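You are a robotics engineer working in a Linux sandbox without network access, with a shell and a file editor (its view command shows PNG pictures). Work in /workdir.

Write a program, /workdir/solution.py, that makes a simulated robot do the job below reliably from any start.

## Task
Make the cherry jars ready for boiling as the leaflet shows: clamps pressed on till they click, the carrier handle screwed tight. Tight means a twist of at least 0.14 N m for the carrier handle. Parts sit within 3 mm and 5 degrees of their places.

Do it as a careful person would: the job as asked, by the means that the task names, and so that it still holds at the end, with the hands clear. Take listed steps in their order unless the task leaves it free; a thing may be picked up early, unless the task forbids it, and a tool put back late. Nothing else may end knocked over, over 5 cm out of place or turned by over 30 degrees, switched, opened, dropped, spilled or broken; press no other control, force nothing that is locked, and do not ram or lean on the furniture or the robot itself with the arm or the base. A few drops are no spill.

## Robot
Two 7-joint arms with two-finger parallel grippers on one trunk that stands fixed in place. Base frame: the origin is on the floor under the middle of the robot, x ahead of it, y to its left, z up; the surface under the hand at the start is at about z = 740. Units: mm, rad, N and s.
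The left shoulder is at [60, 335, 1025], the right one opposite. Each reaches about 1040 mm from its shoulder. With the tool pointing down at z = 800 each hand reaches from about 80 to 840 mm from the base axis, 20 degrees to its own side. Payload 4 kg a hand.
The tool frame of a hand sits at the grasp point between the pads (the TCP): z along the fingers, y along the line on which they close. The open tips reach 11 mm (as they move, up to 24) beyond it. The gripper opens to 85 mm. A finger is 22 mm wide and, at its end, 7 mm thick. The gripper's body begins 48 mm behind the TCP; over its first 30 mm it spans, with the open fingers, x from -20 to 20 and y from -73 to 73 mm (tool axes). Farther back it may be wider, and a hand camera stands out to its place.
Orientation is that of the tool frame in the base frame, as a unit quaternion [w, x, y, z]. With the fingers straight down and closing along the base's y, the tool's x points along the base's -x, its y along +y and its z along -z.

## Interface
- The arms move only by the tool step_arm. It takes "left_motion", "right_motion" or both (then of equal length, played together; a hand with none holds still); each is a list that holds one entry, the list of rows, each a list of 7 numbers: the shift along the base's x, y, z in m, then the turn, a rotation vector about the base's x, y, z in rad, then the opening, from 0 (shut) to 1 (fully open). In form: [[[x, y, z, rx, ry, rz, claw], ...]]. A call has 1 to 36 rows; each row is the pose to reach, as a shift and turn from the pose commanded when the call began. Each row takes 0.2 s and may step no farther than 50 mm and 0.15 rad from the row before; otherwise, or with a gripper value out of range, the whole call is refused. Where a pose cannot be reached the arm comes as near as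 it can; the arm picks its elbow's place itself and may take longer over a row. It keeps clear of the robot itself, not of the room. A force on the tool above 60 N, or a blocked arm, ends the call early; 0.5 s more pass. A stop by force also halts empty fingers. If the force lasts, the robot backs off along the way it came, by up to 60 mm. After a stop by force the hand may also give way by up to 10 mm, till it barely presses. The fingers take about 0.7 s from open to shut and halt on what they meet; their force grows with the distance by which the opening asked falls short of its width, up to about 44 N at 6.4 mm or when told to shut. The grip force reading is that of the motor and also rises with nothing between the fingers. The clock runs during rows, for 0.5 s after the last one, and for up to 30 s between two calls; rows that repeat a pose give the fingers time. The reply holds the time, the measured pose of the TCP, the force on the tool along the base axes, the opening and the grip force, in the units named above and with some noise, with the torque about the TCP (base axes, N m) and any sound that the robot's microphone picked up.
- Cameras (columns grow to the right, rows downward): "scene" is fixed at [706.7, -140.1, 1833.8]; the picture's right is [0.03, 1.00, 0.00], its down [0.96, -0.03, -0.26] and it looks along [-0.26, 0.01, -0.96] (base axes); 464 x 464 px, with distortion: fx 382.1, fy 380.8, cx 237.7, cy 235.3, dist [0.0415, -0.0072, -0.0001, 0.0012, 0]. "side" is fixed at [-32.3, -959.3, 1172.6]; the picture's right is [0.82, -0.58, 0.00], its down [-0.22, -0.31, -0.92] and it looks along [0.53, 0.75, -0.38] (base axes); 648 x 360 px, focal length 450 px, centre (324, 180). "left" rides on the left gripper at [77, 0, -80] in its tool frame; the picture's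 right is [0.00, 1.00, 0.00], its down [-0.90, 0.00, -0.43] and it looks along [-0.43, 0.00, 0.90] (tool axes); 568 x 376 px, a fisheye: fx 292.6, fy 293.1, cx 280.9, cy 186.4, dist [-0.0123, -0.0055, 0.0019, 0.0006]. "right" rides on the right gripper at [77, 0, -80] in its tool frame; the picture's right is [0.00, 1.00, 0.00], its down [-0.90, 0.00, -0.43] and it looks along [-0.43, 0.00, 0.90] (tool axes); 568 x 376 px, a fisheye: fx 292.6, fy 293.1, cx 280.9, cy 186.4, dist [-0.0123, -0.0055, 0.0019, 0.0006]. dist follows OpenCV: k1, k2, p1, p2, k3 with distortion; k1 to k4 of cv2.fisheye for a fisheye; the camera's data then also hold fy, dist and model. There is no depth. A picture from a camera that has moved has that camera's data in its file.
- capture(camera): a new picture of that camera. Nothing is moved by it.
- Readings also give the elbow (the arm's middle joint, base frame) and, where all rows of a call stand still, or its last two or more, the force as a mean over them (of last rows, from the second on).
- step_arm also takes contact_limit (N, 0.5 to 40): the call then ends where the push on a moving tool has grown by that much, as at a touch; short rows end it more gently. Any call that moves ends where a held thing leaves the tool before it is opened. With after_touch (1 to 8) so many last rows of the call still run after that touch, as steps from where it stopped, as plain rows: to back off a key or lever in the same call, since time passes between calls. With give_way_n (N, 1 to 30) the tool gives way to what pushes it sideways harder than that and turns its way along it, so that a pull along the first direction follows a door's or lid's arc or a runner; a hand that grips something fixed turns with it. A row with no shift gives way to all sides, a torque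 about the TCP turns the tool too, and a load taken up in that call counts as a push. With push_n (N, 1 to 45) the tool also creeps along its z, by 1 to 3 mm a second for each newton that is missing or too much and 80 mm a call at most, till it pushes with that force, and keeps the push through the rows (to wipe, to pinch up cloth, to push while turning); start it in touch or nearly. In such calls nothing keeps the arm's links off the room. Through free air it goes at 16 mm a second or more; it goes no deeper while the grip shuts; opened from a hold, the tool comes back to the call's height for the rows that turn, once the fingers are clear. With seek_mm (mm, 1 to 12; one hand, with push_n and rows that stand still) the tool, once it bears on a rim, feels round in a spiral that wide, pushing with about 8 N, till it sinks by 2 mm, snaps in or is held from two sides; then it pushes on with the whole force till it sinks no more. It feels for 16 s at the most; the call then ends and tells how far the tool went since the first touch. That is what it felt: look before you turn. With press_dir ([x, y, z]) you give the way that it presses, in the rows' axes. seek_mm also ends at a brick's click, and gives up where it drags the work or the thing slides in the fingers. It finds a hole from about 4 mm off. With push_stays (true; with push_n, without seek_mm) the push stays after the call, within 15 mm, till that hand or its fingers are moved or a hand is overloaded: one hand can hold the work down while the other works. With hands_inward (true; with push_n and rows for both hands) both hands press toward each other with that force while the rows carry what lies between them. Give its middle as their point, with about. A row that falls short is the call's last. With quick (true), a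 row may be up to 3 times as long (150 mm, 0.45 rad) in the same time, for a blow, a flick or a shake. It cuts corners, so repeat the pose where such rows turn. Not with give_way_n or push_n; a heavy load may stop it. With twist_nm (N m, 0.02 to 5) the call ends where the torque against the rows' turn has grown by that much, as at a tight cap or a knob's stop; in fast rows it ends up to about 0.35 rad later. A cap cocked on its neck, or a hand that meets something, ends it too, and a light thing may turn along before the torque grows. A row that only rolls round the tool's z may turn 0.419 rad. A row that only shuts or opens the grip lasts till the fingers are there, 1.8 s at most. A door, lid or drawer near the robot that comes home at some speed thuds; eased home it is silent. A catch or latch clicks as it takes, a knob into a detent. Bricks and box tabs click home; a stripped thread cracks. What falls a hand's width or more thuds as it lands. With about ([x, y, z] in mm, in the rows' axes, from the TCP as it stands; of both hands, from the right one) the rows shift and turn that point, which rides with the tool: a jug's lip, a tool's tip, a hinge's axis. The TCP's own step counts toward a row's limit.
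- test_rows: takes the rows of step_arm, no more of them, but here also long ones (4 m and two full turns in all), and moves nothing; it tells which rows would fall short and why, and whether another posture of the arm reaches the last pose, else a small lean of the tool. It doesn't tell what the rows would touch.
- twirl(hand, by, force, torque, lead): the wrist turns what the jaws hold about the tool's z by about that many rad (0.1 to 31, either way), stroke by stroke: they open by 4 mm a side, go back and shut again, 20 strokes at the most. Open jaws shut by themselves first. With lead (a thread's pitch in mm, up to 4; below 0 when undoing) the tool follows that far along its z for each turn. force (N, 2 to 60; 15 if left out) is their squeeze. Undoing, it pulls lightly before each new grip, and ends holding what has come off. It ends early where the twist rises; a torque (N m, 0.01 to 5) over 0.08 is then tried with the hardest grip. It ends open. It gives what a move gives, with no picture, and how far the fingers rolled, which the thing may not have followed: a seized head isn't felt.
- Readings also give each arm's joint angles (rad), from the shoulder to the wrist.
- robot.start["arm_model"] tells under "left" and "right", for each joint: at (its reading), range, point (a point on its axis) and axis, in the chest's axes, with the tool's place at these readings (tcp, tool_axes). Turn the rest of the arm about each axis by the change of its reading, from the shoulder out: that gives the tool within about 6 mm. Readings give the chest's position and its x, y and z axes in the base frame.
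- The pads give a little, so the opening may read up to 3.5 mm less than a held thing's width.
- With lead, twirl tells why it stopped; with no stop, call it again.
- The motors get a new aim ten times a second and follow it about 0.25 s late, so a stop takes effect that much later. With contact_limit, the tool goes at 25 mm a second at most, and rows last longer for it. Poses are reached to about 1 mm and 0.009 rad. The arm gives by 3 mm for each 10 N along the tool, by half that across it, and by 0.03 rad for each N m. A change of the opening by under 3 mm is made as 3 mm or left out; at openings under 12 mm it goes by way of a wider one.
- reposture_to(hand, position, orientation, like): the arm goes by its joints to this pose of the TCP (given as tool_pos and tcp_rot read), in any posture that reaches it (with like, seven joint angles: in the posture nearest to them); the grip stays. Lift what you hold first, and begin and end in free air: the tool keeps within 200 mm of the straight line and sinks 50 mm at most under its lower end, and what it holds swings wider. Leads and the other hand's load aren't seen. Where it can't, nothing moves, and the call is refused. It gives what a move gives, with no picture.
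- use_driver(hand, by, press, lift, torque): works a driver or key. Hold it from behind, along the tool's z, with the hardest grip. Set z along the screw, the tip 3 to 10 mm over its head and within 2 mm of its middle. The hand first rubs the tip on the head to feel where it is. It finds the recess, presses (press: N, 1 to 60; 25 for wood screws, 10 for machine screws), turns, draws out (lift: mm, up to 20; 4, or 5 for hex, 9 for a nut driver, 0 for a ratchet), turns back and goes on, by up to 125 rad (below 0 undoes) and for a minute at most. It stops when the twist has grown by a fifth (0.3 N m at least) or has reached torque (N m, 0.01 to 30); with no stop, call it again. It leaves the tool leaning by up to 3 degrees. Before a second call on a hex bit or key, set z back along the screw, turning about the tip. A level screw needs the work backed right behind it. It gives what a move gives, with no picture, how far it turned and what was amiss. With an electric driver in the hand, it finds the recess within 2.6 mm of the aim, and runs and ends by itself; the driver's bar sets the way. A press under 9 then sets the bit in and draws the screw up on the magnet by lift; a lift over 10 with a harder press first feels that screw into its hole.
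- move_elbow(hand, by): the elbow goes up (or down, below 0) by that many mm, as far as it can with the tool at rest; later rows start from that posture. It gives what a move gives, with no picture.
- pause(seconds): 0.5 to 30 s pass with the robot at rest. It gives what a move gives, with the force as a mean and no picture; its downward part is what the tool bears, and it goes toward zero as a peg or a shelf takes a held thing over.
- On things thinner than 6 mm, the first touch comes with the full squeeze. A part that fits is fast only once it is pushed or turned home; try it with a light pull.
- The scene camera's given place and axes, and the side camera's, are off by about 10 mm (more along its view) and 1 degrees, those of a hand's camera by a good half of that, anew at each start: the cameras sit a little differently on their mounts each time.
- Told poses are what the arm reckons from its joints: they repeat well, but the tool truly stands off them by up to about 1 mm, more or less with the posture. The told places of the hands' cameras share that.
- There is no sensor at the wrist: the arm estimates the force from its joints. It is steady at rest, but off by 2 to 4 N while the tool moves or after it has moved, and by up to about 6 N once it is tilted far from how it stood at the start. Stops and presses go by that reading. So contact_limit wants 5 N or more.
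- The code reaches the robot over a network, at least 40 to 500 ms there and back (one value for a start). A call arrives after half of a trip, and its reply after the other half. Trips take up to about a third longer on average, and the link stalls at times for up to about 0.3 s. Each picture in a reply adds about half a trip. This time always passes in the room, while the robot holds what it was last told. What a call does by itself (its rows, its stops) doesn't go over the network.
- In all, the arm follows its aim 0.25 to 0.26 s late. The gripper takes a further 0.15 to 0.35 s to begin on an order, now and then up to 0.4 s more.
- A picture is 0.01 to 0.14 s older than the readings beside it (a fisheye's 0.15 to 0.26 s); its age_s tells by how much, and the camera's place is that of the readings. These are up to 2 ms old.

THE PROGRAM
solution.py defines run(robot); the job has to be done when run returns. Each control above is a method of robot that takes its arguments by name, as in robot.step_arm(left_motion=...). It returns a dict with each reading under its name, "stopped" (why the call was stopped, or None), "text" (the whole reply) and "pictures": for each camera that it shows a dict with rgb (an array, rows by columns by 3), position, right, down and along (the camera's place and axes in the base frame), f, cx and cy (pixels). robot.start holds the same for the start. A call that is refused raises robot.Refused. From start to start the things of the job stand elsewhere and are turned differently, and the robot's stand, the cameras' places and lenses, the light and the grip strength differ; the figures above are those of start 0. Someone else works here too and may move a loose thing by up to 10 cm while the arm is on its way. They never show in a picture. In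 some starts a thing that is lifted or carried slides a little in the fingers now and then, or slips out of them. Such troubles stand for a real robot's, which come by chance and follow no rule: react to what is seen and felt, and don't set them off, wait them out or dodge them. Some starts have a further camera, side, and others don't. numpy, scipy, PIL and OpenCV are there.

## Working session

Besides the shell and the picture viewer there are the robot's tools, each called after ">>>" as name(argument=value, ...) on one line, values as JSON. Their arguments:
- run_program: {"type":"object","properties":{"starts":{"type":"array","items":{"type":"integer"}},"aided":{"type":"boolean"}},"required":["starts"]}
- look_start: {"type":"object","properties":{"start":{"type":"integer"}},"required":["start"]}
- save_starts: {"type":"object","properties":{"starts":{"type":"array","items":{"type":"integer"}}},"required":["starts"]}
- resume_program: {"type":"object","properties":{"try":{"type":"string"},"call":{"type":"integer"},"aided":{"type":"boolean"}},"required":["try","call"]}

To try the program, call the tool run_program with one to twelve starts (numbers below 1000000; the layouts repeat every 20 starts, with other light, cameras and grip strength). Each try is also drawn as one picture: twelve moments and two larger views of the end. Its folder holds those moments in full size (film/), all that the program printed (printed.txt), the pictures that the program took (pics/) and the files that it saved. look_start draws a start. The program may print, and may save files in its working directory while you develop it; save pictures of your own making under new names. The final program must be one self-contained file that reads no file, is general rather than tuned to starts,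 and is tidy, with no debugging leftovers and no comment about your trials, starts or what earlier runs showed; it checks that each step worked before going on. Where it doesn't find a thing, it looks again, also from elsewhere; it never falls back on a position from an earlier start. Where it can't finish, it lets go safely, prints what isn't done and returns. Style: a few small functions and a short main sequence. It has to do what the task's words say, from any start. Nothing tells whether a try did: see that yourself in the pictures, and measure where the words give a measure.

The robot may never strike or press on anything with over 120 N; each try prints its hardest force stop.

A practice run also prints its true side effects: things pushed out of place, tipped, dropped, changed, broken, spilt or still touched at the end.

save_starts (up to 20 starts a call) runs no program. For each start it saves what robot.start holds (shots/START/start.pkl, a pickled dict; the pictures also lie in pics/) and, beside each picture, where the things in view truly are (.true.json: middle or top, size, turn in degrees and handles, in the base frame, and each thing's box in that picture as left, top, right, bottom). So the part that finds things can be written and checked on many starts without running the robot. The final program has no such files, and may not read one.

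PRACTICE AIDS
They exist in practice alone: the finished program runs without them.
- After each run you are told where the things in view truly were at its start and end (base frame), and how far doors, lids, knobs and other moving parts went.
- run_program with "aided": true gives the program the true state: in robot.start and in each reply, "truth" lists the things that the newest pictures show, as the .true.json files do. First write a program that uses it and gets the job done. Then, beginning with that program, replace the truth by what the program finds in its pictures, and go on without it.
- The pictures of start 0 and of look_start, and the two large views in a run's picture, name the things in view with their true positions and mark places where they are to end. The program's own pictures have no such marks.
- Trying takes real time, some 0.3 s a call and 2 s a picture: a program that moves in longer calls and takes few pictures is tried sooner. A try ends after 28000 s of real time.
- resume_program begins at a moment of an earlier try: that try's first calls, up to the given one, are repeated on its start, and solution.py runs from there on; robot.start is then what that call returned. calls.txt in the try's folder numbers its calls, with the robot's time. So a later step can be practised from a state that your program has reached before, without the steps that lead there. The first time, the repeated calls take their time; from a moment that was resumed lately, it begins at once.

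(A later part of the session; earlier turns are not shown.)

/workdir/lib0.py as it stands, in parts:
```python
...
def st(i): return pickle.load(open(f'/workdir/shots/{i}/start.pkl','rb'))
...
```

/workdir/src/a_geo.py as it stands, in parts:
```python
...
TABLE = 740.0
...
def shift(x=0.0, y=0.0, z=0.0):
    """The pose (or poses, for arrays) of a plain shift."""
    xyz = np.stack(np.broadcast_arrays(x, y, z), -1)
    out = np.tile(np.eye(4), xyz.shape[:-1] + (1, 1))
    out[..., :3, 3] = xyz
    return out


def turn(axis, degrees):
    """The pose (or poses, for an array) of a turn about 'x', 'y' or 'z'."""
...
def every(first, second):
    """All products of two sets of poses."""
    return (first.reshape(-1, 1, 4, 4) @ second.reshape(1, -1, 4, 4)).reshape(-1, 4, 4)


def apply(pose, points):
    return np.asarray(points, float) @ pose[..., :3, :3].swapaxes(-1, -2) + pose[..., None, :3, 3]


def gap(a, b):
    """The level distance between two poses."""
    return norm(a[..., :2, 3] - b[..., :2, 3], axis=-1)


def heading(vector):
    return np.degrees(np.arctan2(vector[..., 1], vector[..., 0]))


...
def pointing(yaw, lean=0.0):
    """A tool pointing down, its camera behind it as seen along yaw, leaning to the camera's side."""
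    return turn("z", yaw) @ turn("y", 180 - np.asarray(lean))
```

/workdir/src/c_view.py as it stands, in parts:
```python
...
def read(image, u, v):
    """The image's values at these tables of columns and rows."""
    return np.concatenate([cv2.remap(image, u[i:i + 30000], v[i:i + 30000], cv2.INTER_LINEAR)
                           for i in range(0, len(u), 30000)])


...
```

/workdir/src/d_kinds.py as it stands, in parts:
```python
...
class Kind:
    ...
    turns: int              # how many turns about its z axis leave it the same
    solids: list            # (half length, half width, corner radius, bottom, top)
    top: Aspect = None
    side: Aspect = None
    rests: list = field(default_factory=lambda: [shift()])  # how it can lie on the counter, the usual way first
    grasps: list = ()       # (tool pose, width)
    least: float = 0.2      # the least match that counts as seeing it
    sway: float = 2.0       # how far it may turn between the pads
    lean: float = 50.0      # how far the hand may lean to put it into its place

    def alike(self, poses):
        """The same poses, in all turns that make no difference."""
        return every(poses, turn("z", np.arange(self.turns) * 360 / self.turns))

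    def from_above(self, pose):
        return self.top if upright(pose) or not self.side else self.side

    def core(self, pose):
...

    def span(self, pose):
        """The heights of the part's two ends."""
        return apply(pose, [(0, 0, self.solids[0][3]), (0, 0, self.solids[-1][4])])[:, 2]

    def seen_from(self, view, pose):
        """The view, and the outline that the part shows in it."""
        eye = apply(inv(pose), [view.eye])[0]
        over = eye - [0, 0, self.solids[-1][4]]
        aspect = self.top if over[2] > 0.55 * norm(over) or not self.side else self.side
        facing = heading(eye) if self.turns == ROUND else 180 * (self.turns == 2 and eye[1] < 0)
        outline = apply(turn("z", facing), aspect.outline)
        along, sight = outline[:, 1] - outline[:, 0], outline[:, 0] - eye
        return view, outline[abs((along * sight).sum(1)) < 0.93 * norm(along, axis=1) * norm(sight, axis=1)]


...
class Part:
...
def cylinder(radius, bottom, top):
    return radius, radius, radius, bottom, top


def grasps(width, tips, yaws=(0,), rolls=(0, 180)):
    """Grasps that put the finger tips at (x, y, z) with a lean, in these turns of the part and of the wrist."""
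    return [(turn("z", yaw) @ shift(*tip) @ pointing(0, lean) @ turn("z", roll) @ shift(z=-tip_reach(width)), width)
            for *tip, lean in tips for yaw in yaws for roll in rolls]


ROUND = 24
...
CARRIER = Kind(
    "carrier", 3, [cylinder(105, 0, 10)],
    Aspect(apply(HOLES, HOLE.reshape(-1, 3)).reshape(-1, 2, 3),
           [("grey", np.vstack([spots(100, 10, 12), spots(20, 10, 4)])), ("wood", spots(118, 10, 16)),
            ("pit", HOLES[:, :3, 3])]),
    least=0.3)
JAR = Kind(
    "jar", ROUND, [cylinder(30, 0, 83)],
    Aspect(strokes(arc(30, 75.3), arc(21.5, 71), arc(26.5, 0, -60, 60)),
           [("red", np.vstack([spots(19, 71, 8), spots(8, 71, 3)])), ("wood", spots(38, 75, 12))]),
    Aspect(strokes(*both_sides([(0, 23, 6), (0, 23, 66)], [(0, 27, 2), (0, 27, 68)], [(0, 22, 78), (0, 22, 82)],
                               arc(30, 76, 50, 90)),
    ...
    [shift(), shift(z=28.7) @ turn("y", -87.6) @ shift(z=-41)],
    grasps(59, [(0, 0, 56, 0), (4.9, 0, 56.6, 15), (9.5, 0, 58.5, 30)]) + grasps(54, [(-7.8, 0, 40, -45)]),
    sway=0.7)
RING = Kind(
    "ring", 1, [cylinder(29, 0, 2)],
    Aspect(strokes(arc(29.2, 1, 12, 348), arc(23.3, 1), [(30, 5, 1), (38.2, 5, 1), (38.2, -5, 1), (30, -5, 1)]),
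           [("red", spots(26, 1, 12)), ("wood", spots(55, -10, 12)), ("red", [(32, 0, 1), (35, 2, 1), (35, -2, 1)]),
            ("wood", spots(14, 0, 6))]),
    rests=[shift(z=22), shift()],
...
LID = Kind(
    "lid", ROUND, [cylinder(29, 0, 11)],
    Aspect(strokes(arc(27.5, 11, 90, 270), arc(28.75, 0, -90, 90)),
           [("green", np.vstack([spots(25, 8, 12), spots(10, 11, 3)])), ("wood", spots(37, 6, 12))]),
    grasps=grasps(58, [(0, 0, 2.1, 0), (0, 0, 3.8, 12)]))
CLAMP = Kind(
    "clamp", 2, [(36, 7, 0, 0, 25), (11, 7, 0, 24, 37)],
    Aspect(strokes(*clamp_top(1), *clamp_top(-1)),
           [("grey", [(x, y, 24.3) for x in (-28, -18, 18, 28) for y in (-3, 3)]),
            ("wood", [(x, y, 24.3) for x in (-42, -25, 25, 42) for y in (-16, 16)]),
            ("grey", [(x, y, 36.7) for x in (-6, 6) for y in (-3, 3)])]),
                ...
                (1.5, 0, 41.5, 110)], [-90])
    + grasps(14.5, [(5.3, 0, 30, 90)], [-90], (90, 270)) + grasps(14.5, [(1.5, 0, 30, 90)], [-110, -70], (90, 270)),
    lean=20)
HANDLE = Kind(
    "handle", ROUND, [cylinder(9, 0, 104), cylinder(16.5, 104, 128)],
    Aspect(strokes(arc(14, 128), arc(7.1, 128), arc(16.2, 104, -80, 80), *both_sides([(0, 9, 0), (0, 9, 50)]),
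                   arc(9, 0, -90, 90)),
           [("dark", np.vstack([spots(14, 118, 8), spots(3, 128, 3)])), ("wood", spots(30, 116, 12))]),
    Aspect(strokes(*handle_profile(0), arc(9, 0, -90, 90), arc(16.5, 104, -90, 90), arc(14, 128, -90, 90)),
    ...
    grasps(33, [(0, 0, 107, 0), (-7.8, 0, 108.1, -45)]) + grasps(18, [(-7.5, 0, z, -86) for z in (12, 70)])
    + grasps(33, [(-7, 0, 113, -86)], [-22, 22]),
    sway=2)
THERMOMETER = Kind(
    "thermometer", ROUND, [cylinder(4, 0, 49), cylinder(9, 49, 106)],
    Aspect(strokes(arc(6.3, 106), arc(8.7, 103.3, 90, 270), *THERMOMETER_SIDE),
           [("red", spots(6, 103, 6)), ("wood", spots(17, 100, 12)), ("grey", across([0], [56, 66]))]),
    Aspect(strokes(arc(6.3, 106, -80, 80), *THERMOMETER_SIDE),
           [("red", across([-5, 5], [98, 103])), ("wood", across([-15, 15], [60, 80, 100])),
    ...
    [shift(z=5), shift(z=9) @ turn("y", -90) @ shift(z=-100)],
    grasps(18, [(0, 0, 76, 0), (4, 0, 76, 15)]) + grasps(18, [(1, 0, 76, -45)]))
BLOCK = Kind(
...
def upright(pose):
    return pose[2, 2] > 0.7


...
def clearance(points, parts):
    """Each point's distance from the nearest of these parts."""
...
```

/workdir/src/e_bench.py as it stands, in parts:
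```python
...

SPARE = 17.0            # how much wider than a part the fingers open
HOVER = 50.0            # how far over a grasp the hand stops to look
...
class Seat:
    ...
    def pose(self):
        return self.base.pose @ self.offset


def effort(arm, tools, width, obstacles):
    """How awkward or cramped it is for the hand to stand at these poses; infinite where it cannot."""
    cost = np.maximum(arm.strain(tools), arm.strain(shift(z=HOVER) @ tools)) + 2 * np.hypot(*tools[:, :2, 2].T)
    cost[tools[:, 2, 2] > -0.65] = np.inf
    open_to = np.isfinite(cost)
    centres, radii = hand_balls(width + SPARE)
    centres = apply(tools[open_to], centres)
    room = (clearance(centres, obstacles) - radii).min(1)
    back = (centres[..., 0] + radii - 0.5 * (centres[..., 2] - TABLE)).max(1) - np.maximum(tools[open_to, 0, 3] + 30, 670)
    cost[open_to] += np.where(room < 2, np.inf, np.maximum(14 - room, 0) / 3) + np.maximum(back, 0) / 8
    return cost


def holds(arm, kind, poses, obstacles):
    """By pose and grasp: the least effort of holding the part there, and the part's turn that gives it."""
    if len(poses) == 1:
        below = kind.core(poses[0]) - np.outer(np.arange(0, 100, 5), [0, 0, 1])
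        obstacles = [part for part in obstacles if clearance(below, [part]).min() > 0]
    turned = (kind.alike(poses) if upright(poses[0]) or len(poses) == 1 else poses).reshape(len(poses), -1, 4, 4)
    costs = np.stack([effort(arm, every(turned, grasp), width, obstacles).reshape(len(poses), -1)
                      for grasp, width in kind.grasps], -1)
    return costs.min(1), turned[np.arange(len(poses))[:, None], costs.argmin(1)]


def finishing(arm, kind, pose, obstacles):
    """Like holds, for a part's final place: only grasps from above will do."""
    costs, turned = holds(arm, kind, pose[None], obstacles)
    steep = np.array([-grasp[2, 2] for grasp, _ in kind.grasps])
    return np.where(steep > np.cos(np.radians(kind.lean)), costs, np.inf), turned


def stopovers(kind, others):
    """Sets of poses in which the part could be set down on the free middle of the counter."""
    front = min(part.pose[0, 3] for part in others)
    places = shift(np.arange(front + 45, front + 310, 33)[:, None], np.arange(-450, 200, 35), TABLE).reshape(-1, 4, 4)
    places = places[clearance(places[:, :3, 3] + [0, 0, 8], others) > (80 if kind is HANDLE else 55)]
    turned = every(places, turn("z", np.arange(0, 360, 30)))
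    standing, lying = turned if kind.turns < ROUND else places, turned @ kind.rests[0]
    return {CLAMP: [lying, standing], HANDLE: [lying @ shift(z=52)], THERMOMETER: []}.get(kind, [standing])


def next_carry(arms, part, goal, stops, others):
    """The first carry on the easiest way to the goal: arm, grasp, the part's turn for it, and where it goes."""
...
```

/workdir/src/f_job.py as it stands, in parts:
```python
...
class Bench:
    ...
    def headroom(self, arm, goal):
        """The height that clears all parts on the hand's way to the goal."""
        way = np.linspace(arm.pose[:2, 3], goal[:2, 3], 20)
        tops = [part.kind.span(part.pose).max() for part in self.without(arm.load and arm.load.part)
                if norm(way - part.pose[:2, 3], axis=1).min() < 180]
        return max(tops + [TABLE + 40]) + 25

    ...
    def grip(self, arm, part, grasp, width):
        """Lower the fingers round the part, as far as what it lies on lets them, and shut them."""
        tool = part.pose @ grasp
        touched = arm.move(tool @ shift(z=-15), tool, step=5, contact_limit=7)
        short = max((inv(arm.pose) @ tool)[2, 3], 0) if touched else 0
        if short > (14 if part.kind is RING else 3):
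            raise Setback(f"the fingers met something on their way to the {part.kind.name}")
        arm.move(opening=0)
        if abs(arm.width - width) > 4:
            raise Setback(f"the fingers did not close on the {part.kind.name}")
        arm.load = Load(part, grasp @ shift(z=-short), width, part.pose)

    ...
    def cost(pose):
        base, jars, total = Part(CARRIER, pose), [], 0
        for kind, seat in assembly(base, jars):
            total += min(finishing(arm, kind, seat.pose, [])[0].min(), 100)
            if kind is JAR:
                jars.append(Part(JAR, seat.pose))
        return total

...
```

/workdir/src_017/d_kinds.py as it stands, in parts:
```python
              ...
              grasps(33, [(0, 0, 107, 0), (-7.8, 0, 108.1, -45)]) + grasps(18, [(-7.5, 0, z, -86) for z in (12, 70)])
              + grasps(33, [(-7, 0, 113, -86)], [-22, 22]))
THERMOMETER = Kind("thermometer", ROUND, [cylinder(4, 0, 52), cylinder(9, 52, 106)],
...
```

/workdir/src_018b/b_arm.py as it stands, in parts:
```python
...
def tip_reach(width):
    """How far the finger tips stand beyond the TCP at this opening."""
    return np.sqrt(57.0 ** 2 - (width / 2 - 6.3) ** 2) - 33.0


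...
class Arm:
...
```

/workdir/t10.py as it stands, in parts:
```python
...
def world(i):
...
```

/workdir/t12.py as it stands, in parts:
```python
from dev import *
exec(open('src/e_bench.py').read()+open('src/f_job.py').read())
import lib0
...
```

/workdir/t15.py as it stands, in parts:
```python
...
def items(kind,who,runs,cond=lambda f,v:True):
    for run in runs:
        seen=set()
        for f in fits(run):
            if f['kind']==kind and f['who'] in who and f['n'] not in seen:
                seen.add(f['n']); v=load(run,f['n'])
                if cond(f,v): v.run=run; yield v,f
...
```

View /workdir/v/a.png

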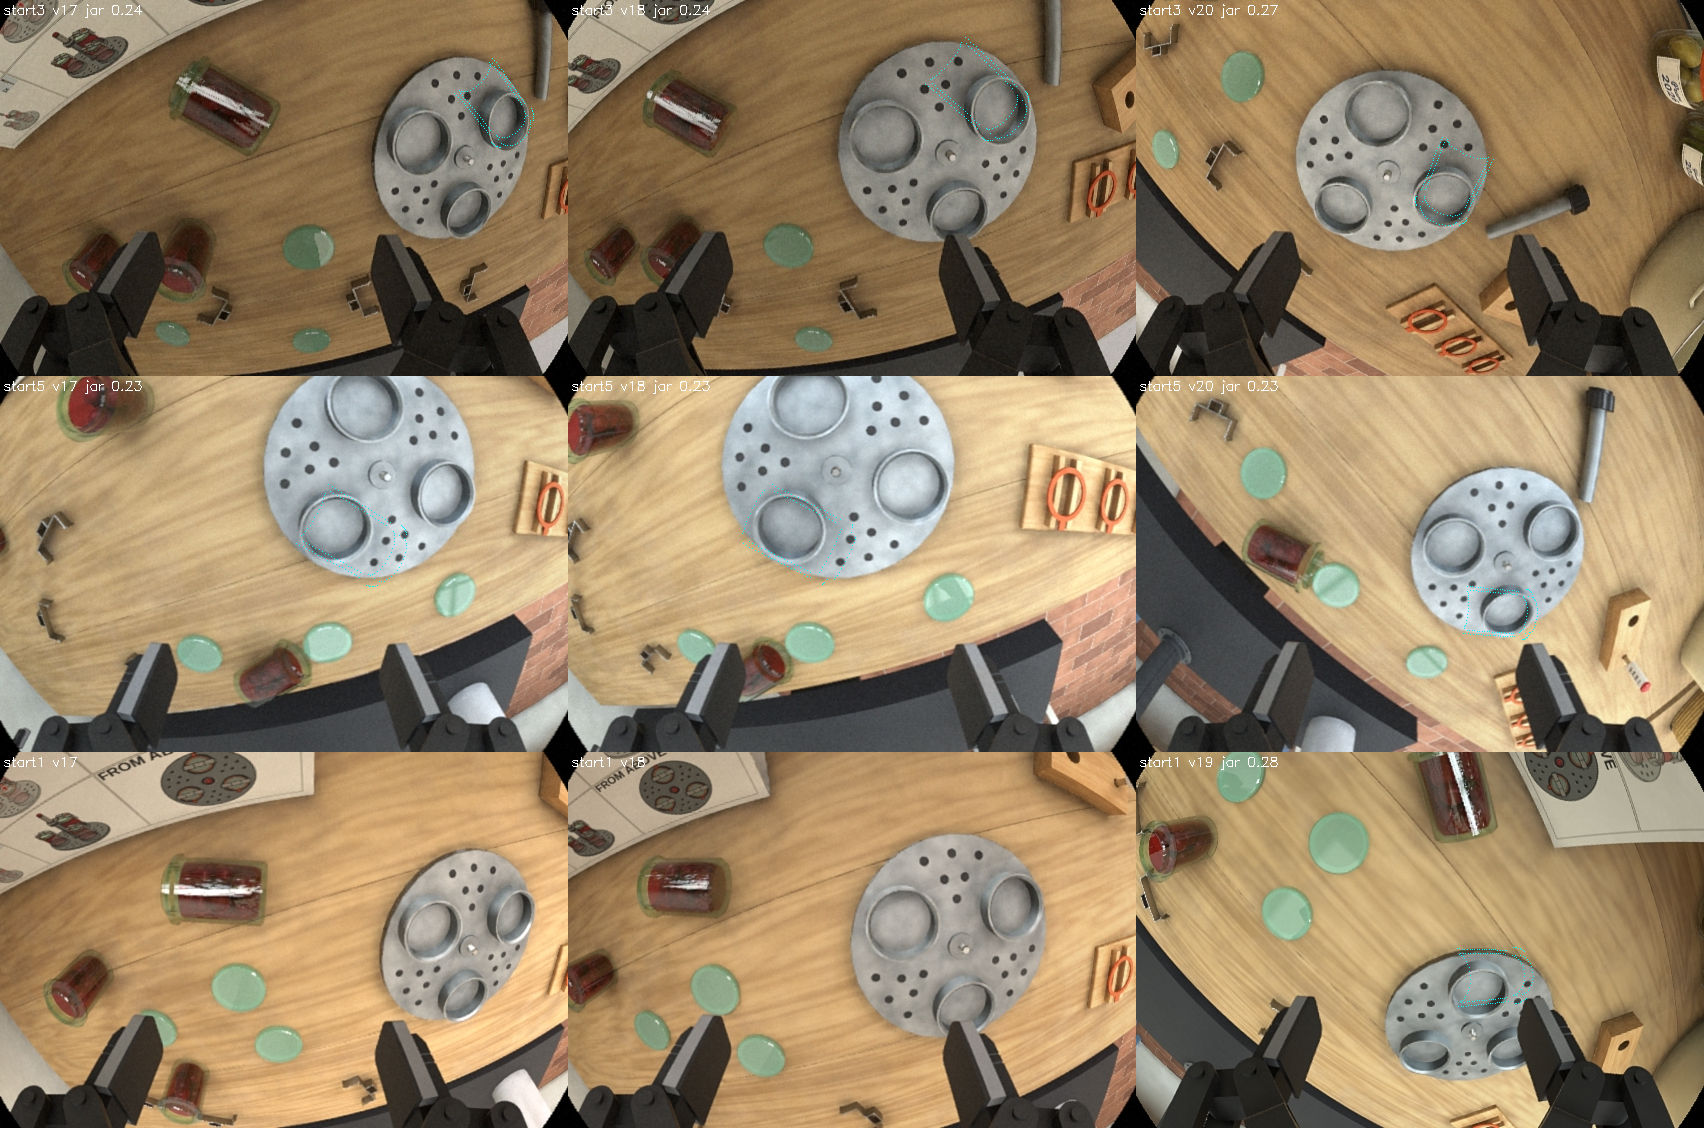

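```bash
cd /workdir && cp -r src src_020 && python - <<'E'
import re
def sub(f,a,b):
    s=open(f).read(); assert s.count(a)==1,(f,a,s.count(a)); open(f,'w').write(s.replace(a,b))
d='src/d_kinds.py'; e='src/e_bench.py'; f='src/f_job.py'
sub(d,'''    lean: float = 50.0      # how far the hand may lean to put it into its place
''','''    lean: float = 20.0      # how far the hand may lean to put it into its place
    slack: float = 0.0      # how far short of a grasp the finger tips may land
''')
sub(d,'''    grasps(59, [(0, 0, 56, 0), (4.9, 0, 56.6, 15), (9.5, 0, 58.5, 30)]) + grasps(54, [(-7.8, 0, 40, -45)]),
    sway=0.7)''','''    grasps(59, [(0, 0, 56, 0), (4.9, 0, 56.6, 15), (9.5, 0, 58.5, 30)])
    + grasps(54, [(-7.8, 0, 40, -45), (-11, 0, 38, -70), (-12, 0, 40, -88), (-11, 0, 42, -110)]),
    sway=0.7, lean=50)''')
sub(d,'''    sway=3)
LID''','''    sway=3, lean=30, slack=12)
LID''')
sub(d,'''(90, 270)),
    lean=20)''','''(90, 270)))''')
sub(d,'''[-22, 22]),
    sway=2)''','''[-22, 22]))''')
sub(d,'''    grasps(18, [(0, 0, 76, 0), (4, 0, 76, 15)]) + grasps(18, [(1, 0, 76, -45)]))''',
'''    grasps(18, [(0, 0, 76, 0), (4, 0, 76, 15), (1, 0, 76, -45), (-3, 0, 74, -70), (-7, 0, 74, -90)]),
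    lean=50)''')
sub(e,'''    cost[tools[:, 2, 2] > -0.65] = np.inf
''','''    cost += np.where(tools[:, 2, 2] > -0.65, np.inf, 4 * abs(tools[:, 2, 1]))
''')
sub(e,'''    back = (centres''','''    room[(centres[..., 2] - radii).min(1) < TABLE - 1] = 0
    back = (centres''')
sub(e,'''    costs = np.stack([effort(arm, every(turned, grasp), width, obstacles).reshape(len(poses), -1)
                      for grasp, width in kind.grasps], -1)
''','''    costs = [effort(arm, every(turned, grasp @ shift(z=-kind.slack)), width, obstacles) for grasp, width in kind.grasps]
    costs = np.stack(costs, -1).reshape(len(poses), -1, len(costs))
''')
sub(e,'''    turned = every(places, turn("z", np.arange(0, 360, 30)))
    standing, lying = turned if kind.turns < ROUND else places, turned @ kind.rests[0]
    return {CLAMP: [lying, standing], HANDLE: [lying @ shift(z=52)], THERMOMETER: []}.get(kind, [standing])
''','''    turned = every(places, turn("z", np.arange(0, 360, 30)))
    lying = [turned @ shift(*-kind.middle(rest)[:2]) @ rest for rest in kind.rests if not upright(rest)]
    return lying if kind is THERMOMETER else lying + [turned if kind.turns < ROUND else places]
''')
sub(d,'''    def seen_from(self, view, pose):''','''    def middle(self, pose):
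        return self.ends(pose).mean(0)

    def seen_from(self, view, pose):''')
sub(d,'''    def span(self, pose):
        """The heights of the part's two ends."""
        return apply(pose, [(0, 0, self.solids[0][3]), (0, 0, self.solids[-1][4])])[:, 2]
''','''    def ends(self, pose):
        return apply(pose, [(0, 0, self.solids[0][3]), (0, 0, self.solids[-1][4])])
''')
sub(f,'part.kind.span(part.pose).max()','part.kind.ends(part.pose)[:, 2].max()')
sub(f,'if short > (14 if part.kind is RING else 3):','if short > part.kind.slack + 3:')
E
cat > t20.py <<'E'
from t10 import *
import collections
def places(c):
    cups=[c@turn('z',a)@shift(64,0,10)@turn('z',-a) for a in (90,210,330)]
    return [(JAR,p) for p in cups]+[(RING,p@shift(z=76)@turn('z',a)) for p,a in zip(cups,(90,-90,-90))]+[(LID,p@shift(z=78)) for p in cups]+[(CLAMP,p@shift(z=68)) for p in cups]+[(HANDLE,c@shift(z=19)),(THERMOMETER,c@shift(z=90))]
def route(arms,p,g,O):
    out=''; k=p.kind; p=Part(k,p.pose)
    for n in range(5):
        try: arm,(gr,w),a,b=next_carry(arms,p,g,stopovers(k,O),O)
        except Setback: return out+'!!'
        lean=lambda q:round(np.degrees(np.arccos(-(q@gr)[2,2])))
        out+=arm.side[0]+(str(lean(a)) if lean(a)>5 else '')+('' if upright(b) else '_'); p.pose=b
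        if gap(b,g)<1: return out
    return out+'??'
if __name__=='__main__':
  rng=np.random.default_rng(1); R=collections.defaultdict(list); want=sys.argv[2].split(',')
  for i in eval(sys.argv[1]):
    rb=types.SimpleNamespace(start=lib0.st(i)); arms=[Arm(rb,'right'),Arm(rb,'left')]; P=world(i); C=P[0]
    fr=CARRIER.alike(C.pose); cs=[sum(finishing(arms[0],k,p,[])[0].min() for k,p in places(c)) for c in fr]; C.pose=fr[np.argmin(cs)]
    for k,g in places(C.pose):
        cand=[p for p in P if p.kind is k and not p.fitted]
        if not cand: continue
        p=min(cand,key=lambda p:gap(p.pose,g)); O=[q for q in P if q is not p]
        if k.name in want:
          for rep in range(3 if k in (HANDLE,THERMOMETER) else 1):
            rest={JAR:k.rests[-1],THERMOMETER:k.rests[-1],RING:shift()}.get(k,k.rests[0])
            while 1:
                xy=p.pose[:2,3]+rng.random()*(g[:2,3]-p.pose[:2,3])+rng.normal(0,70 if k is JAR else 40,2)
                q=shift(*xy,TABLE)@turn('z',rng.random()*360)@rest; a,b=k.ends(q)
                if xy[0]>230 and xy[0]<760 and clearance(np.linspace(a,b,6),O).min()>k.solids[-1][1]+1: break
            r=route(arms,Part(k,q),g,O); R[k.name].append(r+('(%d:%d,%d,y%d,c%d)'%(i,*xy,heading(q[:3,0] if upright(q) else q[:3,2]),clearance(np.linspace(a,b,6),O).min()-k.solids[-1][1]) if '!' in r else ''))
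        p.pose=g; p.fitted=True
  for k,v in R.items(): print(k,'%d/%d'%(sum('!' not in r for r in v),len(v)),' '.join(v))
E
export OMP_NUM_THREADS=1; (time python t20.py 'range(20)' jar,thermometer > o1 2>&1) 2>&1 | grep real & python t20.py 'range(20)' ring,handle > o2 2>&1; wait; cat o1 o2
```

```text
real	1m8.026s
jar 60/60 r43 r45 r43 r43 r45 r43 r45 r_r43 r43 r45 r43 r_r43 l_r43 r_r43 r_r43 r_r43 r43 l_r43 r43 r43 l43r r43 l43r l43r r43 l_r43 r_r43 r43 r43 l_r43 r_r43 r22_r43 l43r r43 r43 r_r43 r45 r43 r43 r45 r_r43 l_r43 l_r43 r45 l_r43 r45 r45 r43 r43 r43 r43 r45 r43 l43r r22_r43 r_r43 r45 r43 r45 r45
thermometer 39/60 r47 r47 r45 r47 !!(1:555,-391,y-87,c3) r_r45 r47 r_r45 !!(2:529,-404,y169,c1) !!(3:467,-460,y163,c4) r_r45 r_r45 r_r45 r_r45 r_r45 !!(5:583,-294,y75,c3) r45 !!(5:521,-343,y-143,c3) r_r45 r_r45 !!(6:554,-407,y-151,c21) !!(7:519,-415,y169,c2) r_r45 r47 r47 r20_r45 r_r45 r_r45 !!(9:557,-405,y90,c5) !!(9:626,-341,y163,c12) r45 r_r45 !!(10:582,-481,y-84,c7) r_r45 r_r45 r47 r45 !!(12:687,-474,y-151,c1) r47 !!(13:412,-552,y161,c3) r_r45 r_r45 r_r45 !!(14:706,-223,y63,c25) r_r45 r_r45 r_r45 r_r45 r_r45 !!(16:632,-331,y9,c12) !!(16:591,-459,y-104,c9) !!(17:434,-427,y-14,c12) r47 r_r45 !!(18:649,-352,y-16,c14) r_r45 !!(18:608,-452,y-95,c16) !!(19:593,-304,y74,c2) !!(19:584,-280,y-121,c5) !!(19:690,-479,y-84,c16)
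ring 36/60 !!(0:330,-319,y-135,c34) !!(0:400,-344,y98,c15) r !!(1:432,-355,y-124,c12) r !!(1:395,-317,y-134,c21) !!(2:354,-241,y-16,c13) !!(2:290,-403,y33,c1) r24 !!(3:433,-405,y59,c3) !!(3:440,-407,y76,c2) r12 r r24 r r !!(5:413,-356,y-48,c6) r r12 !!(6:475,-344,y95,c6) r12 !!(7:530,-438,y-113,c1) r12 !!(7:467,-433,y16,c1) r24 !!(8:683,-621,y-164,c11) r12 !!(9:508,-315,y-172,c1) r24 r !!(10:495,-344,y58,c14) r r r12 r !!(11:362,-661,y-18,c22) r r !!(12:544,-507,y-56,c12) r r !!(13:334,-256,y63,c4) !!(14:516,-367,y156,c3) r !!(14:525,-381,y118,c13) r12 r r r r12 !!(16:600,-378,y151,c13) r12 !!(17:412,-391,y-2,c9) !!(17:460,-480,y-124,c4) !!(18:549,-373,y-69,c19) r r12 r12 r12 r12
handle 60/60 r41r r_l41r r_l41r r_r41r r41r r41r r_l41r l_l41r r_l41r r_r41r r_r41r r_r41r r_l41r r_l41r r41r r_r41r r_r41r r41r r_r41r r41r r_r41r r_r41r r41r r41r r41r r41r r_l41r r_l41r r_r41r r_l41r r8_r41r r_l41r r15_r41r l41r l41r r41r r41r r41r r41r r_l41r r41r r_l41r r41r r41r r41r r41r r15_l41r r41r l_l41r r15_l41r r41r r_l41r r41r r41r r15_l41r r_l41r r7_l41r l_l41r r41r r41r
```

```bash
cd /workdir && cat x_ring.py; sed -i 's/^SPARE = 17.0/SPARE = 6.0/' src/e_bench.py; export OMP_NUM_THREADS=1; python t20.py 'range(20)' thermometer,lid > o1 2>&1 & python t20.py 'range(20)' clamp > o2 2>&1; wait; sed -i 's/^SPARE = 6.0/SPARE = 17.0/' src/e_bench.py;  python t20.py 'range(20)' thermometer,lid >> o1 2>&1 & python t20.py 'range(20)' clamp >> o2 2>&1; wait; cat o1 o2 | sed -E 's/ [rl][rl0-9_]*//g'
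```

```text
def do_job(b):
    b.take_stock(); arm = b.right
    rings = [p for p in b.parts if p.kind is RING]
    V = {'tabshut': (shift(41), 10, 0, 6), 'tab8': (shift(41), 10, 7.5, 6), 'wallshut': (turn('z', 90) @ shift(y=26), 6, 0, 6), 'wall3': (turn('z', 90) @ shift(y=26), 6, 3.5, 6),
         'outside': (shift(), 58, 46, 6), 'tabhard': (shift(41), 10, 0, 14), 'sidewall': (shift(y=26), 6, 0, 6), 'sidewall2': (shift(y=-26), 6, 0, 12)}
    names = list(V); k = int(abs(b.robot.start['left_tool_pos'][0] * 10)) % len(names); names = names[k:] + names[:k]
    ring = rings[0]; others = b.without(ring)
    places = stopovers(LID, others)[0]
    places = places[np.argsort(-np.minimum(clearance(places[:, :3, 3] + [0, 0, 8], others), 80) + gap(places, shift(480, -300)) / 20)]
    yaws = turn('z', np.arange(0, 360, 15)); cand = every(places[:1], yaws)
    cost = sum(arm.strain(cand @ g @ pointing(0) @ shift(z=-24)) for g in (shift(), turn('z', 90)))
    spot = cand[cost.argmin()]; _say('spot', _f(spot), cost.min())
    b.bring(ring, Seat(Part(None, shift(z=10) @ spot), shift(), 5)); b.release(arm); ring.pose = spot
    for name in names:
        at, w, to, f = V[name]; _say('VARIANT', name)
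        try:
            tool = at @ pointing(0) @ shift(z=-tip_reach(w + 10))
            b.go(arm, shift(z=40) @ ring.pose @ tool, w + 10); b.look(View(arm), ring); arm.move(shift(z=25) @ ring.pose @ tool); b.look(View(arm), ring, 1.5)
            arm.move(shift(z=4) @ ring.pose @ tool)
            arm.move(shift(z=-8) @ ring.pose @ tool, step=1.5, contact_limit=f); _say('tips at', (arm.pose[2, 3] - tip_reach(arm.width)).round(2), arm.reply['right_force'])
            if f > 10: arm.lift(-2)
            arm.move(opening=to); _say('closed', arm.width, arm.reply['right_force'], arm.reply['right_gripper_force'])
            arm.lift(25, step=8)
            for i in range(3):
                v = View(arm); g = v.tool @ inv(tool); p, m = _vf([RING.seen_from(v, g)], g, [2, 2, 2, 6, 10, 4], v.tool)
                _say(' v%d' % v.n, 'w%.1f' % arm.width, 'm%.2f' % m, _f(inv(g) @ p))
                if i < 2: arm.move(shift(15, 15) @ arm.aim, arm.aim, shift(-15, 15) @ arm.aim, arm.aim, step=6); arm.call(b.robot.pause, seconds=3)
            arm.lift(-22, step=8)
        except Setback as e: pass
        b.release(arm)
        try: b.look(View(arm), ring)
        except Setback: pass
lid 60/60
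thermometer 56/60 !!(1:555,-391,y-87,c3) !!(14:645,-231,y-121,c8) !!(15:549,-479,y-169,c23) !!(19:530,-291,y-166,c3)
lid 60/60
thermometer 50/60 !!(1:555,-391,y-87,c3) !!(3:467,-460,y163,c4) !!(9:617,-344,y-162,c27) !!(10:644,-410,y175,c19) !!(12:553,-552,y-84,c15) !!(14:645,-231,y-121,c8) !!(15:549,-479,y-169,c23) !!(17:508,-424,y67,c12) !!(18:574,-499,y-104,c25) !!(19:530,-291,y-166,c3)
clamp 59/60 !!(6:422,-264,y71,c6)
clamp 59/60 !!(6:422,-264,y71,c6)
```

```bash
cd /workdir && for d in runs/019_*; do echo == $d; awk '/VARIANT/{v=$3; printf "\n%s:", v} /closed/{printf " closed %s", $3} / v[0-9]+ w/{printf " [%s %s z%s %s]", $3,$4,$7,$9} /SETBACK/{printf " SETBACK"}' $d/dbg.txt; echo; done
```

```text
== runs/019_start0

tabhard: closed 10.1 [w10.1 m0.70 z-0.1 t1)] [w10.1 m0.70 z-0.6 t1)] [w10.1 m0.70 z-0.5 t1)]
sidewall: closed 8.1 [w8.1 m0.44 z0.9 t3)] [w8.1 m0.44 z0.9 t3)] [w8.1 m0.44 z1.0 t3)]
sidewall2: closed 7.6 [w7.6 m0.43 z1.7 t4)] [w7.6 m0.43 z1.6 t4)] [w7.6 m0.42 z1.6 t4)]
tabshut: closed 10.1 [w10.1 m0.70 z-0.6 t2)] [w10.1 m0.69 z-0.6 t2)] [w10.1 m0.70 z-0.7 t2)]
tab8: closed 10.1 [w10.1 m0.69 z0.6 t1)] [w10.1 m0.69 z0.8 t0)] [w10.1 m0.70 z0.7 t0)]
wallshut: closed 8.1 [w8.1 m0.49 z0.4 t1)] [w8.1 m0.50 z0.4 t1)] [w8.1 m0.50 z0.3 t1)]
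wall3: closed 0.0 SETBACK
outside: SETBACK
== runs/019_start2

tab8: closed 10.1 SETBACK
wallshut: closed 7.6 [w7.6 m0.43 z2.4 t4)] [w7.6 m0.43 z2.4 t4)] [w7.6 m0.43 z2.5 t3)]
wall3: closed 7.6 [w7.6 m0.45 z1.3 t2)] [w7.6 m0.45 z1.4 t2)] [w7.6 m0.45 z1.5 t2)]
outside: closed 45.1 SETBACK
tabhard: closed 10.1 [w10.1 m0.67 z1.2 t1)] [w10.1 m0.68 z1.3 t1)] [w10.1 m0.68 z1.4 t1)]
sidewall: closed 8.1 [w8.1 m0.42 z1.4 t3)] [w8.1 m0.43 z1.4 t3)] [w7.6 m0.42 z1.5 t3)] SETBACK
sidewall2: SETBACK
tabshut: closed 10.1 [w10.1 m0.69 z1.7 t1)] [w10.1 m0.68 z1.7 t1)] [w10.1 m0.67 z1.9 t1)]
```

```bash
cd /workdir && cat > ed.py <<'E'
def sub(f,a,b):
    f={'a':'src/a_geo.py','b':'src/b_arm.py','c':'src/c_view.py','d':'src/d_kinds.py','e':'src/e_bench.py','f':'src/f_job.py'}.get(f,f)
    s=open(f).read(); assert s.count(a)==1,(f,a,s.count(a)); open(f,'w').write(s.replace(a,b))
E
python - <<'E'
from ed import sub
sub('d','''    grasps: list = ()       # (tool pose, width)
''','''    grasps: tuple = ()      # (tool pose, width), good for putting it into its place
    makeshifts: tuple = ()  # further grasps, only good for setting it down on the way
''')
sub('d','''    lean: float = 20.0      # how far the hand may lean to put it into its place
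''','')
sub('d','''    return [(turn("z", yaw) @ shift(*tip) @ pointing(0, lean) @ turn("z", roll) @ shift(z=-tip_reach(width)), width)
            for *tip, lean in tips for yaw in yaws for roll in rolls]''','''    tools = [turn("z", yaw) @ shift(*tip) @ pointing(0, lean) @ turn("z", roll)
             for *tip, lean in tips for yaw in yaws for roll in rolls]
    return tuple((tool @ shift(z=-tip_reach(width)), width) for tool in tools)''')
sub('d','''(9.5, 0, 58.5, 30)])
    + grasps(54, [(-7.8, 0, 40, -45), (-11, 0, 38, -70), (-12, 0, 40, -88), (-11, 0, 42, -110)]),
    sway=0.7, lean=50)''','''(9.5, 0, 58.5, 30)]),
    grasps(54, [(-7.8, 0, 40, -45), (-11, 0, 38, -70), (-12, 0, 40, -88), (-11, 0, 42, -110)]),
    sway=0.7)''')
sub('d','''    sway=3, lean=30, slack=12)''','''    makeshifts=grasps(8, [(0, 26, -6, 0)], range(-45, 226, 45)),
    sway=3, slack=12)''')
sub('d','''    grasps(22, [(0, 0, 25.5, 0), (1, 0, 27, 15), (-2.3, 0, 30.8, 45), (1.5, 0, 36.5, 70), (5.3, 0, 36.8, 90),
                (1.5, 0, 41.5, 110)], [-90])
''','''    grasps(22, [(0, 0, 25.5, 0), (1, 0, 27, 15)], [-90]),
    grasps(22, [(-2.3, 0, 30.8, 45), (1.5, 0, 36.5, 70), (5.3, 0, 36.8, 90), (1.5, 0, 41.5, 110)], [-90])
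''')
sub('d','''    grasps(33, [(0, 0, 107, 0), (-7.8, 0, 108.1, -45)]) + grasps(18, [(-7.5, 0, z, -86) for z in (12, 70)])
''','''    grasps(33, [(0, 0, 107, 0)], rolls=[0]),
    grasps(33, [(-7.8, 0, 108.1, -45)]) + grasps(18, [(-7.5, 0, z, -86) for z in (12, 70)])
''')
sub('d','''    grasps(18, [(0, 0, 76, 0), (4, 0, 76, 15), (1, 0, 76, -45), (-3, 0, 74, -70), (-7, 0, 74, -90)]),
    lean=50)''','''    grasps(18, [(0, 0, 76, 0), (4, 0, 76, 15), (1, 0, 76, -45)]),
    grasps(18, [(-3, 0, 74, -70), (-7, 0, 74, -90)]) + grasps(8, [(-3, 0, 25, -90)]))''')
sub('d','"carrier", 3, [cylinder(105, 0, 10)],','"carrier", 3, [cylinder(105, 0, 10), cylinder(96, 10, 28)],')
sub('e','''    costs = [effort(arm, every(turned, grasp @ shift(z=-kind.slack)), width, obstacles) for grasp, width in kind.grasps]
''','''    costs = [effort(arm, every(turned, grasp @ shift(z=-kind.slack)), width, obstacles)
             for grasp, width in kind.grasps + kind.makeshifts]
''')
sub('e','''    """Like holds, for a part's final place: only grasps from above will do."""
    costs, turned = holds(arm, kind, pose[None], obstacles)
    steep = np.array([-grasp[2, 2] for grasp, _ in kind.grasps])
    return np.where(steep > np.cos(np.radians(kind.lean)), costs, np.inf), turned
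''','''    """Like holds, for a part's final place, where makeshifts will not do."""
    costs, turned = holds(arm, kind, pose[None], obstacles)
    costs[:, len(kind.grasps):] = np.inf
    return costs, turned
''')
sub('e','''    kind, count = part.kind, len(part.kind.grasps)
''','''    kind, grips = part.kind, part.kind.grasps + part.kind.makeshifts
''')
sub('e','''    return arms[hold // count], kind.grasps[hold % count], poses[0, hold], poses[1 + (costs[:, hold] + left)[1:].argmin(), hold]''',
'''    stop = 1 + (costs[:, hold] + left)[1:].argmin()
    return arms[hold // len(grips)], grips[hold % len(grips)], poses[0, hold], poses[stop, hold]''')
sub('f','shift(), 28 if part.kind is RING else 5))','shift(), 5 + 2 * part.kind.slack))')
E
export OMP_NUM_THREADS=1; python t20.py 'range(20)' jar,thermometer > o1 2>&1 & python t20.py 'range(20)' ring > o2 2>&1; wait; cat o1 o2;  python t10.py 'range(10)' > o1 2>&1 & python t10.py 'range(10,20)' > o2 2>&1; wait; cat o1 o2
```

```text
jar 59/60 r43r r45r r43r r43r r45r l45r r43r r_l43r r43r r15_l43r l43r l45r l_l43r r_l43r l45r r30_l43r r43r l_l43r l43r r43r l43r r43r l43r l43r r43r15 l_l43r l45r r43r r43r l43r l45r l22_r43r l43r r45r l43r l_r43r r45r l43r l43r r45r l43r r30_l43r l_r43r r45r l_l43r r45r l43r l43r l43r r43r r43r r45r r43r l43r !!(18:757,-144,y-51,c9) l45r r45r l43r l43r l43r
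thermometer 51/60 r47 r47 r45 r47 r_r45 r_r45 r47 r_r45 !!(2:529,-404,y169,c1) !!(3:467,-460,y163,c4) r_r45 r_r45 r_r45 r_r45 r_r45 r15_r45 r45 !!(5:521,-343,y-143,c3) r_r45 r_r45 r_r45 r_r45 r_r45 r47 r47 r20_r45 r_r45 r_r45 !!(9:557,-405,y90,c5) r_r45 r45 r_r45 r_r45 r_r45 r_r45 r47 r45 !!(12:687,-474,y-151,c1) r47 !!(13:412,-552,y161,c3) r_r45 r_r45 r_r45 r_r45 r_r45 r_r45 r_r45 r_r45 r_r45 !!(16:632,-331,y9,c12) r_r45 r_r45 r47 r_r45 r_r45 r_r45 r_r45 !!(19:593,-304,y74,c2) !!(19:584,-280,y-121,c5) r15_r45
ring 59/60 lr rr r r12 r rr r12 !!(2:290,-403,y33,c1) r24 r rr r12 lr rr r12 rr rr rr r r r rr r rr rr24 r12 r rr rr r r rr rr r12 r rr r r r r rr rr r12 r r r24 r r r r r24 rr r12 r r rr r rr r rr
0 [0.  2.2 1.2]  Jr Jr Jr15 Rr12 Rr12 Rr Lr Lr Lr12 Cll45r Cl20l45r Cll45r Hr41r Tr 10.4s
1 [2.1 0.  1.2]  Jr Jlr Jr15 Rr12 Rr12 Rr12 Lr Lr Lr12 Cl45r Cl20l45r Cl20l45r Hrr41r Tr 11.2s
2 [1.3 0.  1.8]  Jr Jr Jr Rr12 Rr12 Rr12 Lr12 Lr12 Ll12r Cl45r Cr45r Cl20r45r Hrl41r Tr 8.5s
3 [inf 0.  0.5]  Jr Jr Jr Rr12 Rr Rr Lr Lr12 Ll12r Cll45r Cr45r Crl45r Hrr41r Tr 12.9s
4 [3.4 0.  1.1]  Jr Jr Jr Rr12 Rr12 Rr12 Lr Lr12 Ll12r Cl45r Cl45r Cl45r Hr41r Tr 12.1s
5 [3.4 0.  1.1]  Jr Jr Jr30 Rr12 Rr12 Rr12 Lr12 Lr12 Lr Clr45r Cl45r Clr45r Hrl41r Tr 14.7s
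6 [inf  0.  1.]  Jr Jr Jr15 Rr Rr Rr Lr Lr Lr12 Cr45r Cl20l45r Cll45r Hrr41r Tr 15.0s
7 [inf 0.3 0.1]  Jr Jr Jr15 Rr Rr Rr Lr Lr Lr12 Cll45r Cll45r Cll45r Hrl41r Tr 17.5s
8 [inf 6.8 5.9]  Jr15 Jr15 Jr Rr24 Rr Rr Lr12 Lr Llr Cr45r15 Crl45r Clr45r Hr41r Tr15 11.6s
9 [0.  inf 0.6]  Jr15 Jr30 Jlr Rr Rr Rr Lr Lr12 Ll12r Cll45r Cll45r Cll45r Hr15r41r Tr 13.7s
10 [inf  0.  1.]  Jr15 Jr15 Jr15 Rr Rr Rr Lr Lr Llr Cl45r Cl45r Cl45r Hr15r41r Tr 7.0s
11 [0.3 inf 1.5]  Jr Jr Jr15 Rr12 Rr Rr Lr Lr Ll12r Cll45r Cl20l45r Clr45r Hr41r Tr 14.5s
12 [inf 1.4 1.4]  Jr Jr15 Jlr Rr12 Rr Rr Lr12 Lr Lr12 Cl45r Cr45r Cl45r Hrl41r Tr 11.6s
13 [inf 0.  0.4]  Jr Jr Jr15 Rr24 Rr24 Rr12 Lr Lr Lr12 Cll45r Cll45r Cl45r Hrl41r Tr 11.6s
14 [2.5 0.  1.3]  Jr Jr Jr Rr12 Rr Rr Ll12r Llr Llr Crl45r Cll45r Cl45r Hrr41r Tr 13.1s
15 [inf 0.  0.6]  Jr Jr Jr15 Rr12 Rr Rr Lr12 Lr Lr12 Cl45r Cll45r Cl45r Hr41r Tr 17.4s
16 [inf 0.  0.5]  Jr Jr Jr30 Rr Rr Rr Lr Lr Ll12r Crl45r Cl45r Cr45r Hrl41r Tr 13.3s
17 [2.9 0.  1.5]  Jr Jr Jr15 Rr12 Rr Rr Lr12 Lr12 Ll12r Crl45r Cl45r Cll45r Hr41r Tr 14.6s
18 [0.  1.  3.1]  Jr Jr15 Jr30 Rr Rr Rr Lr Lr Lr12 Cr45r Cl45r Cl45r Hr41r Tr 11.2s
19 [1.3 0.  1.8]  Jr Jr Jr15 Rr Rr Rr Lr12 Lr Lr12 Cll45r Cl45r Cr45r Hr41r Tr 12.7s
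```

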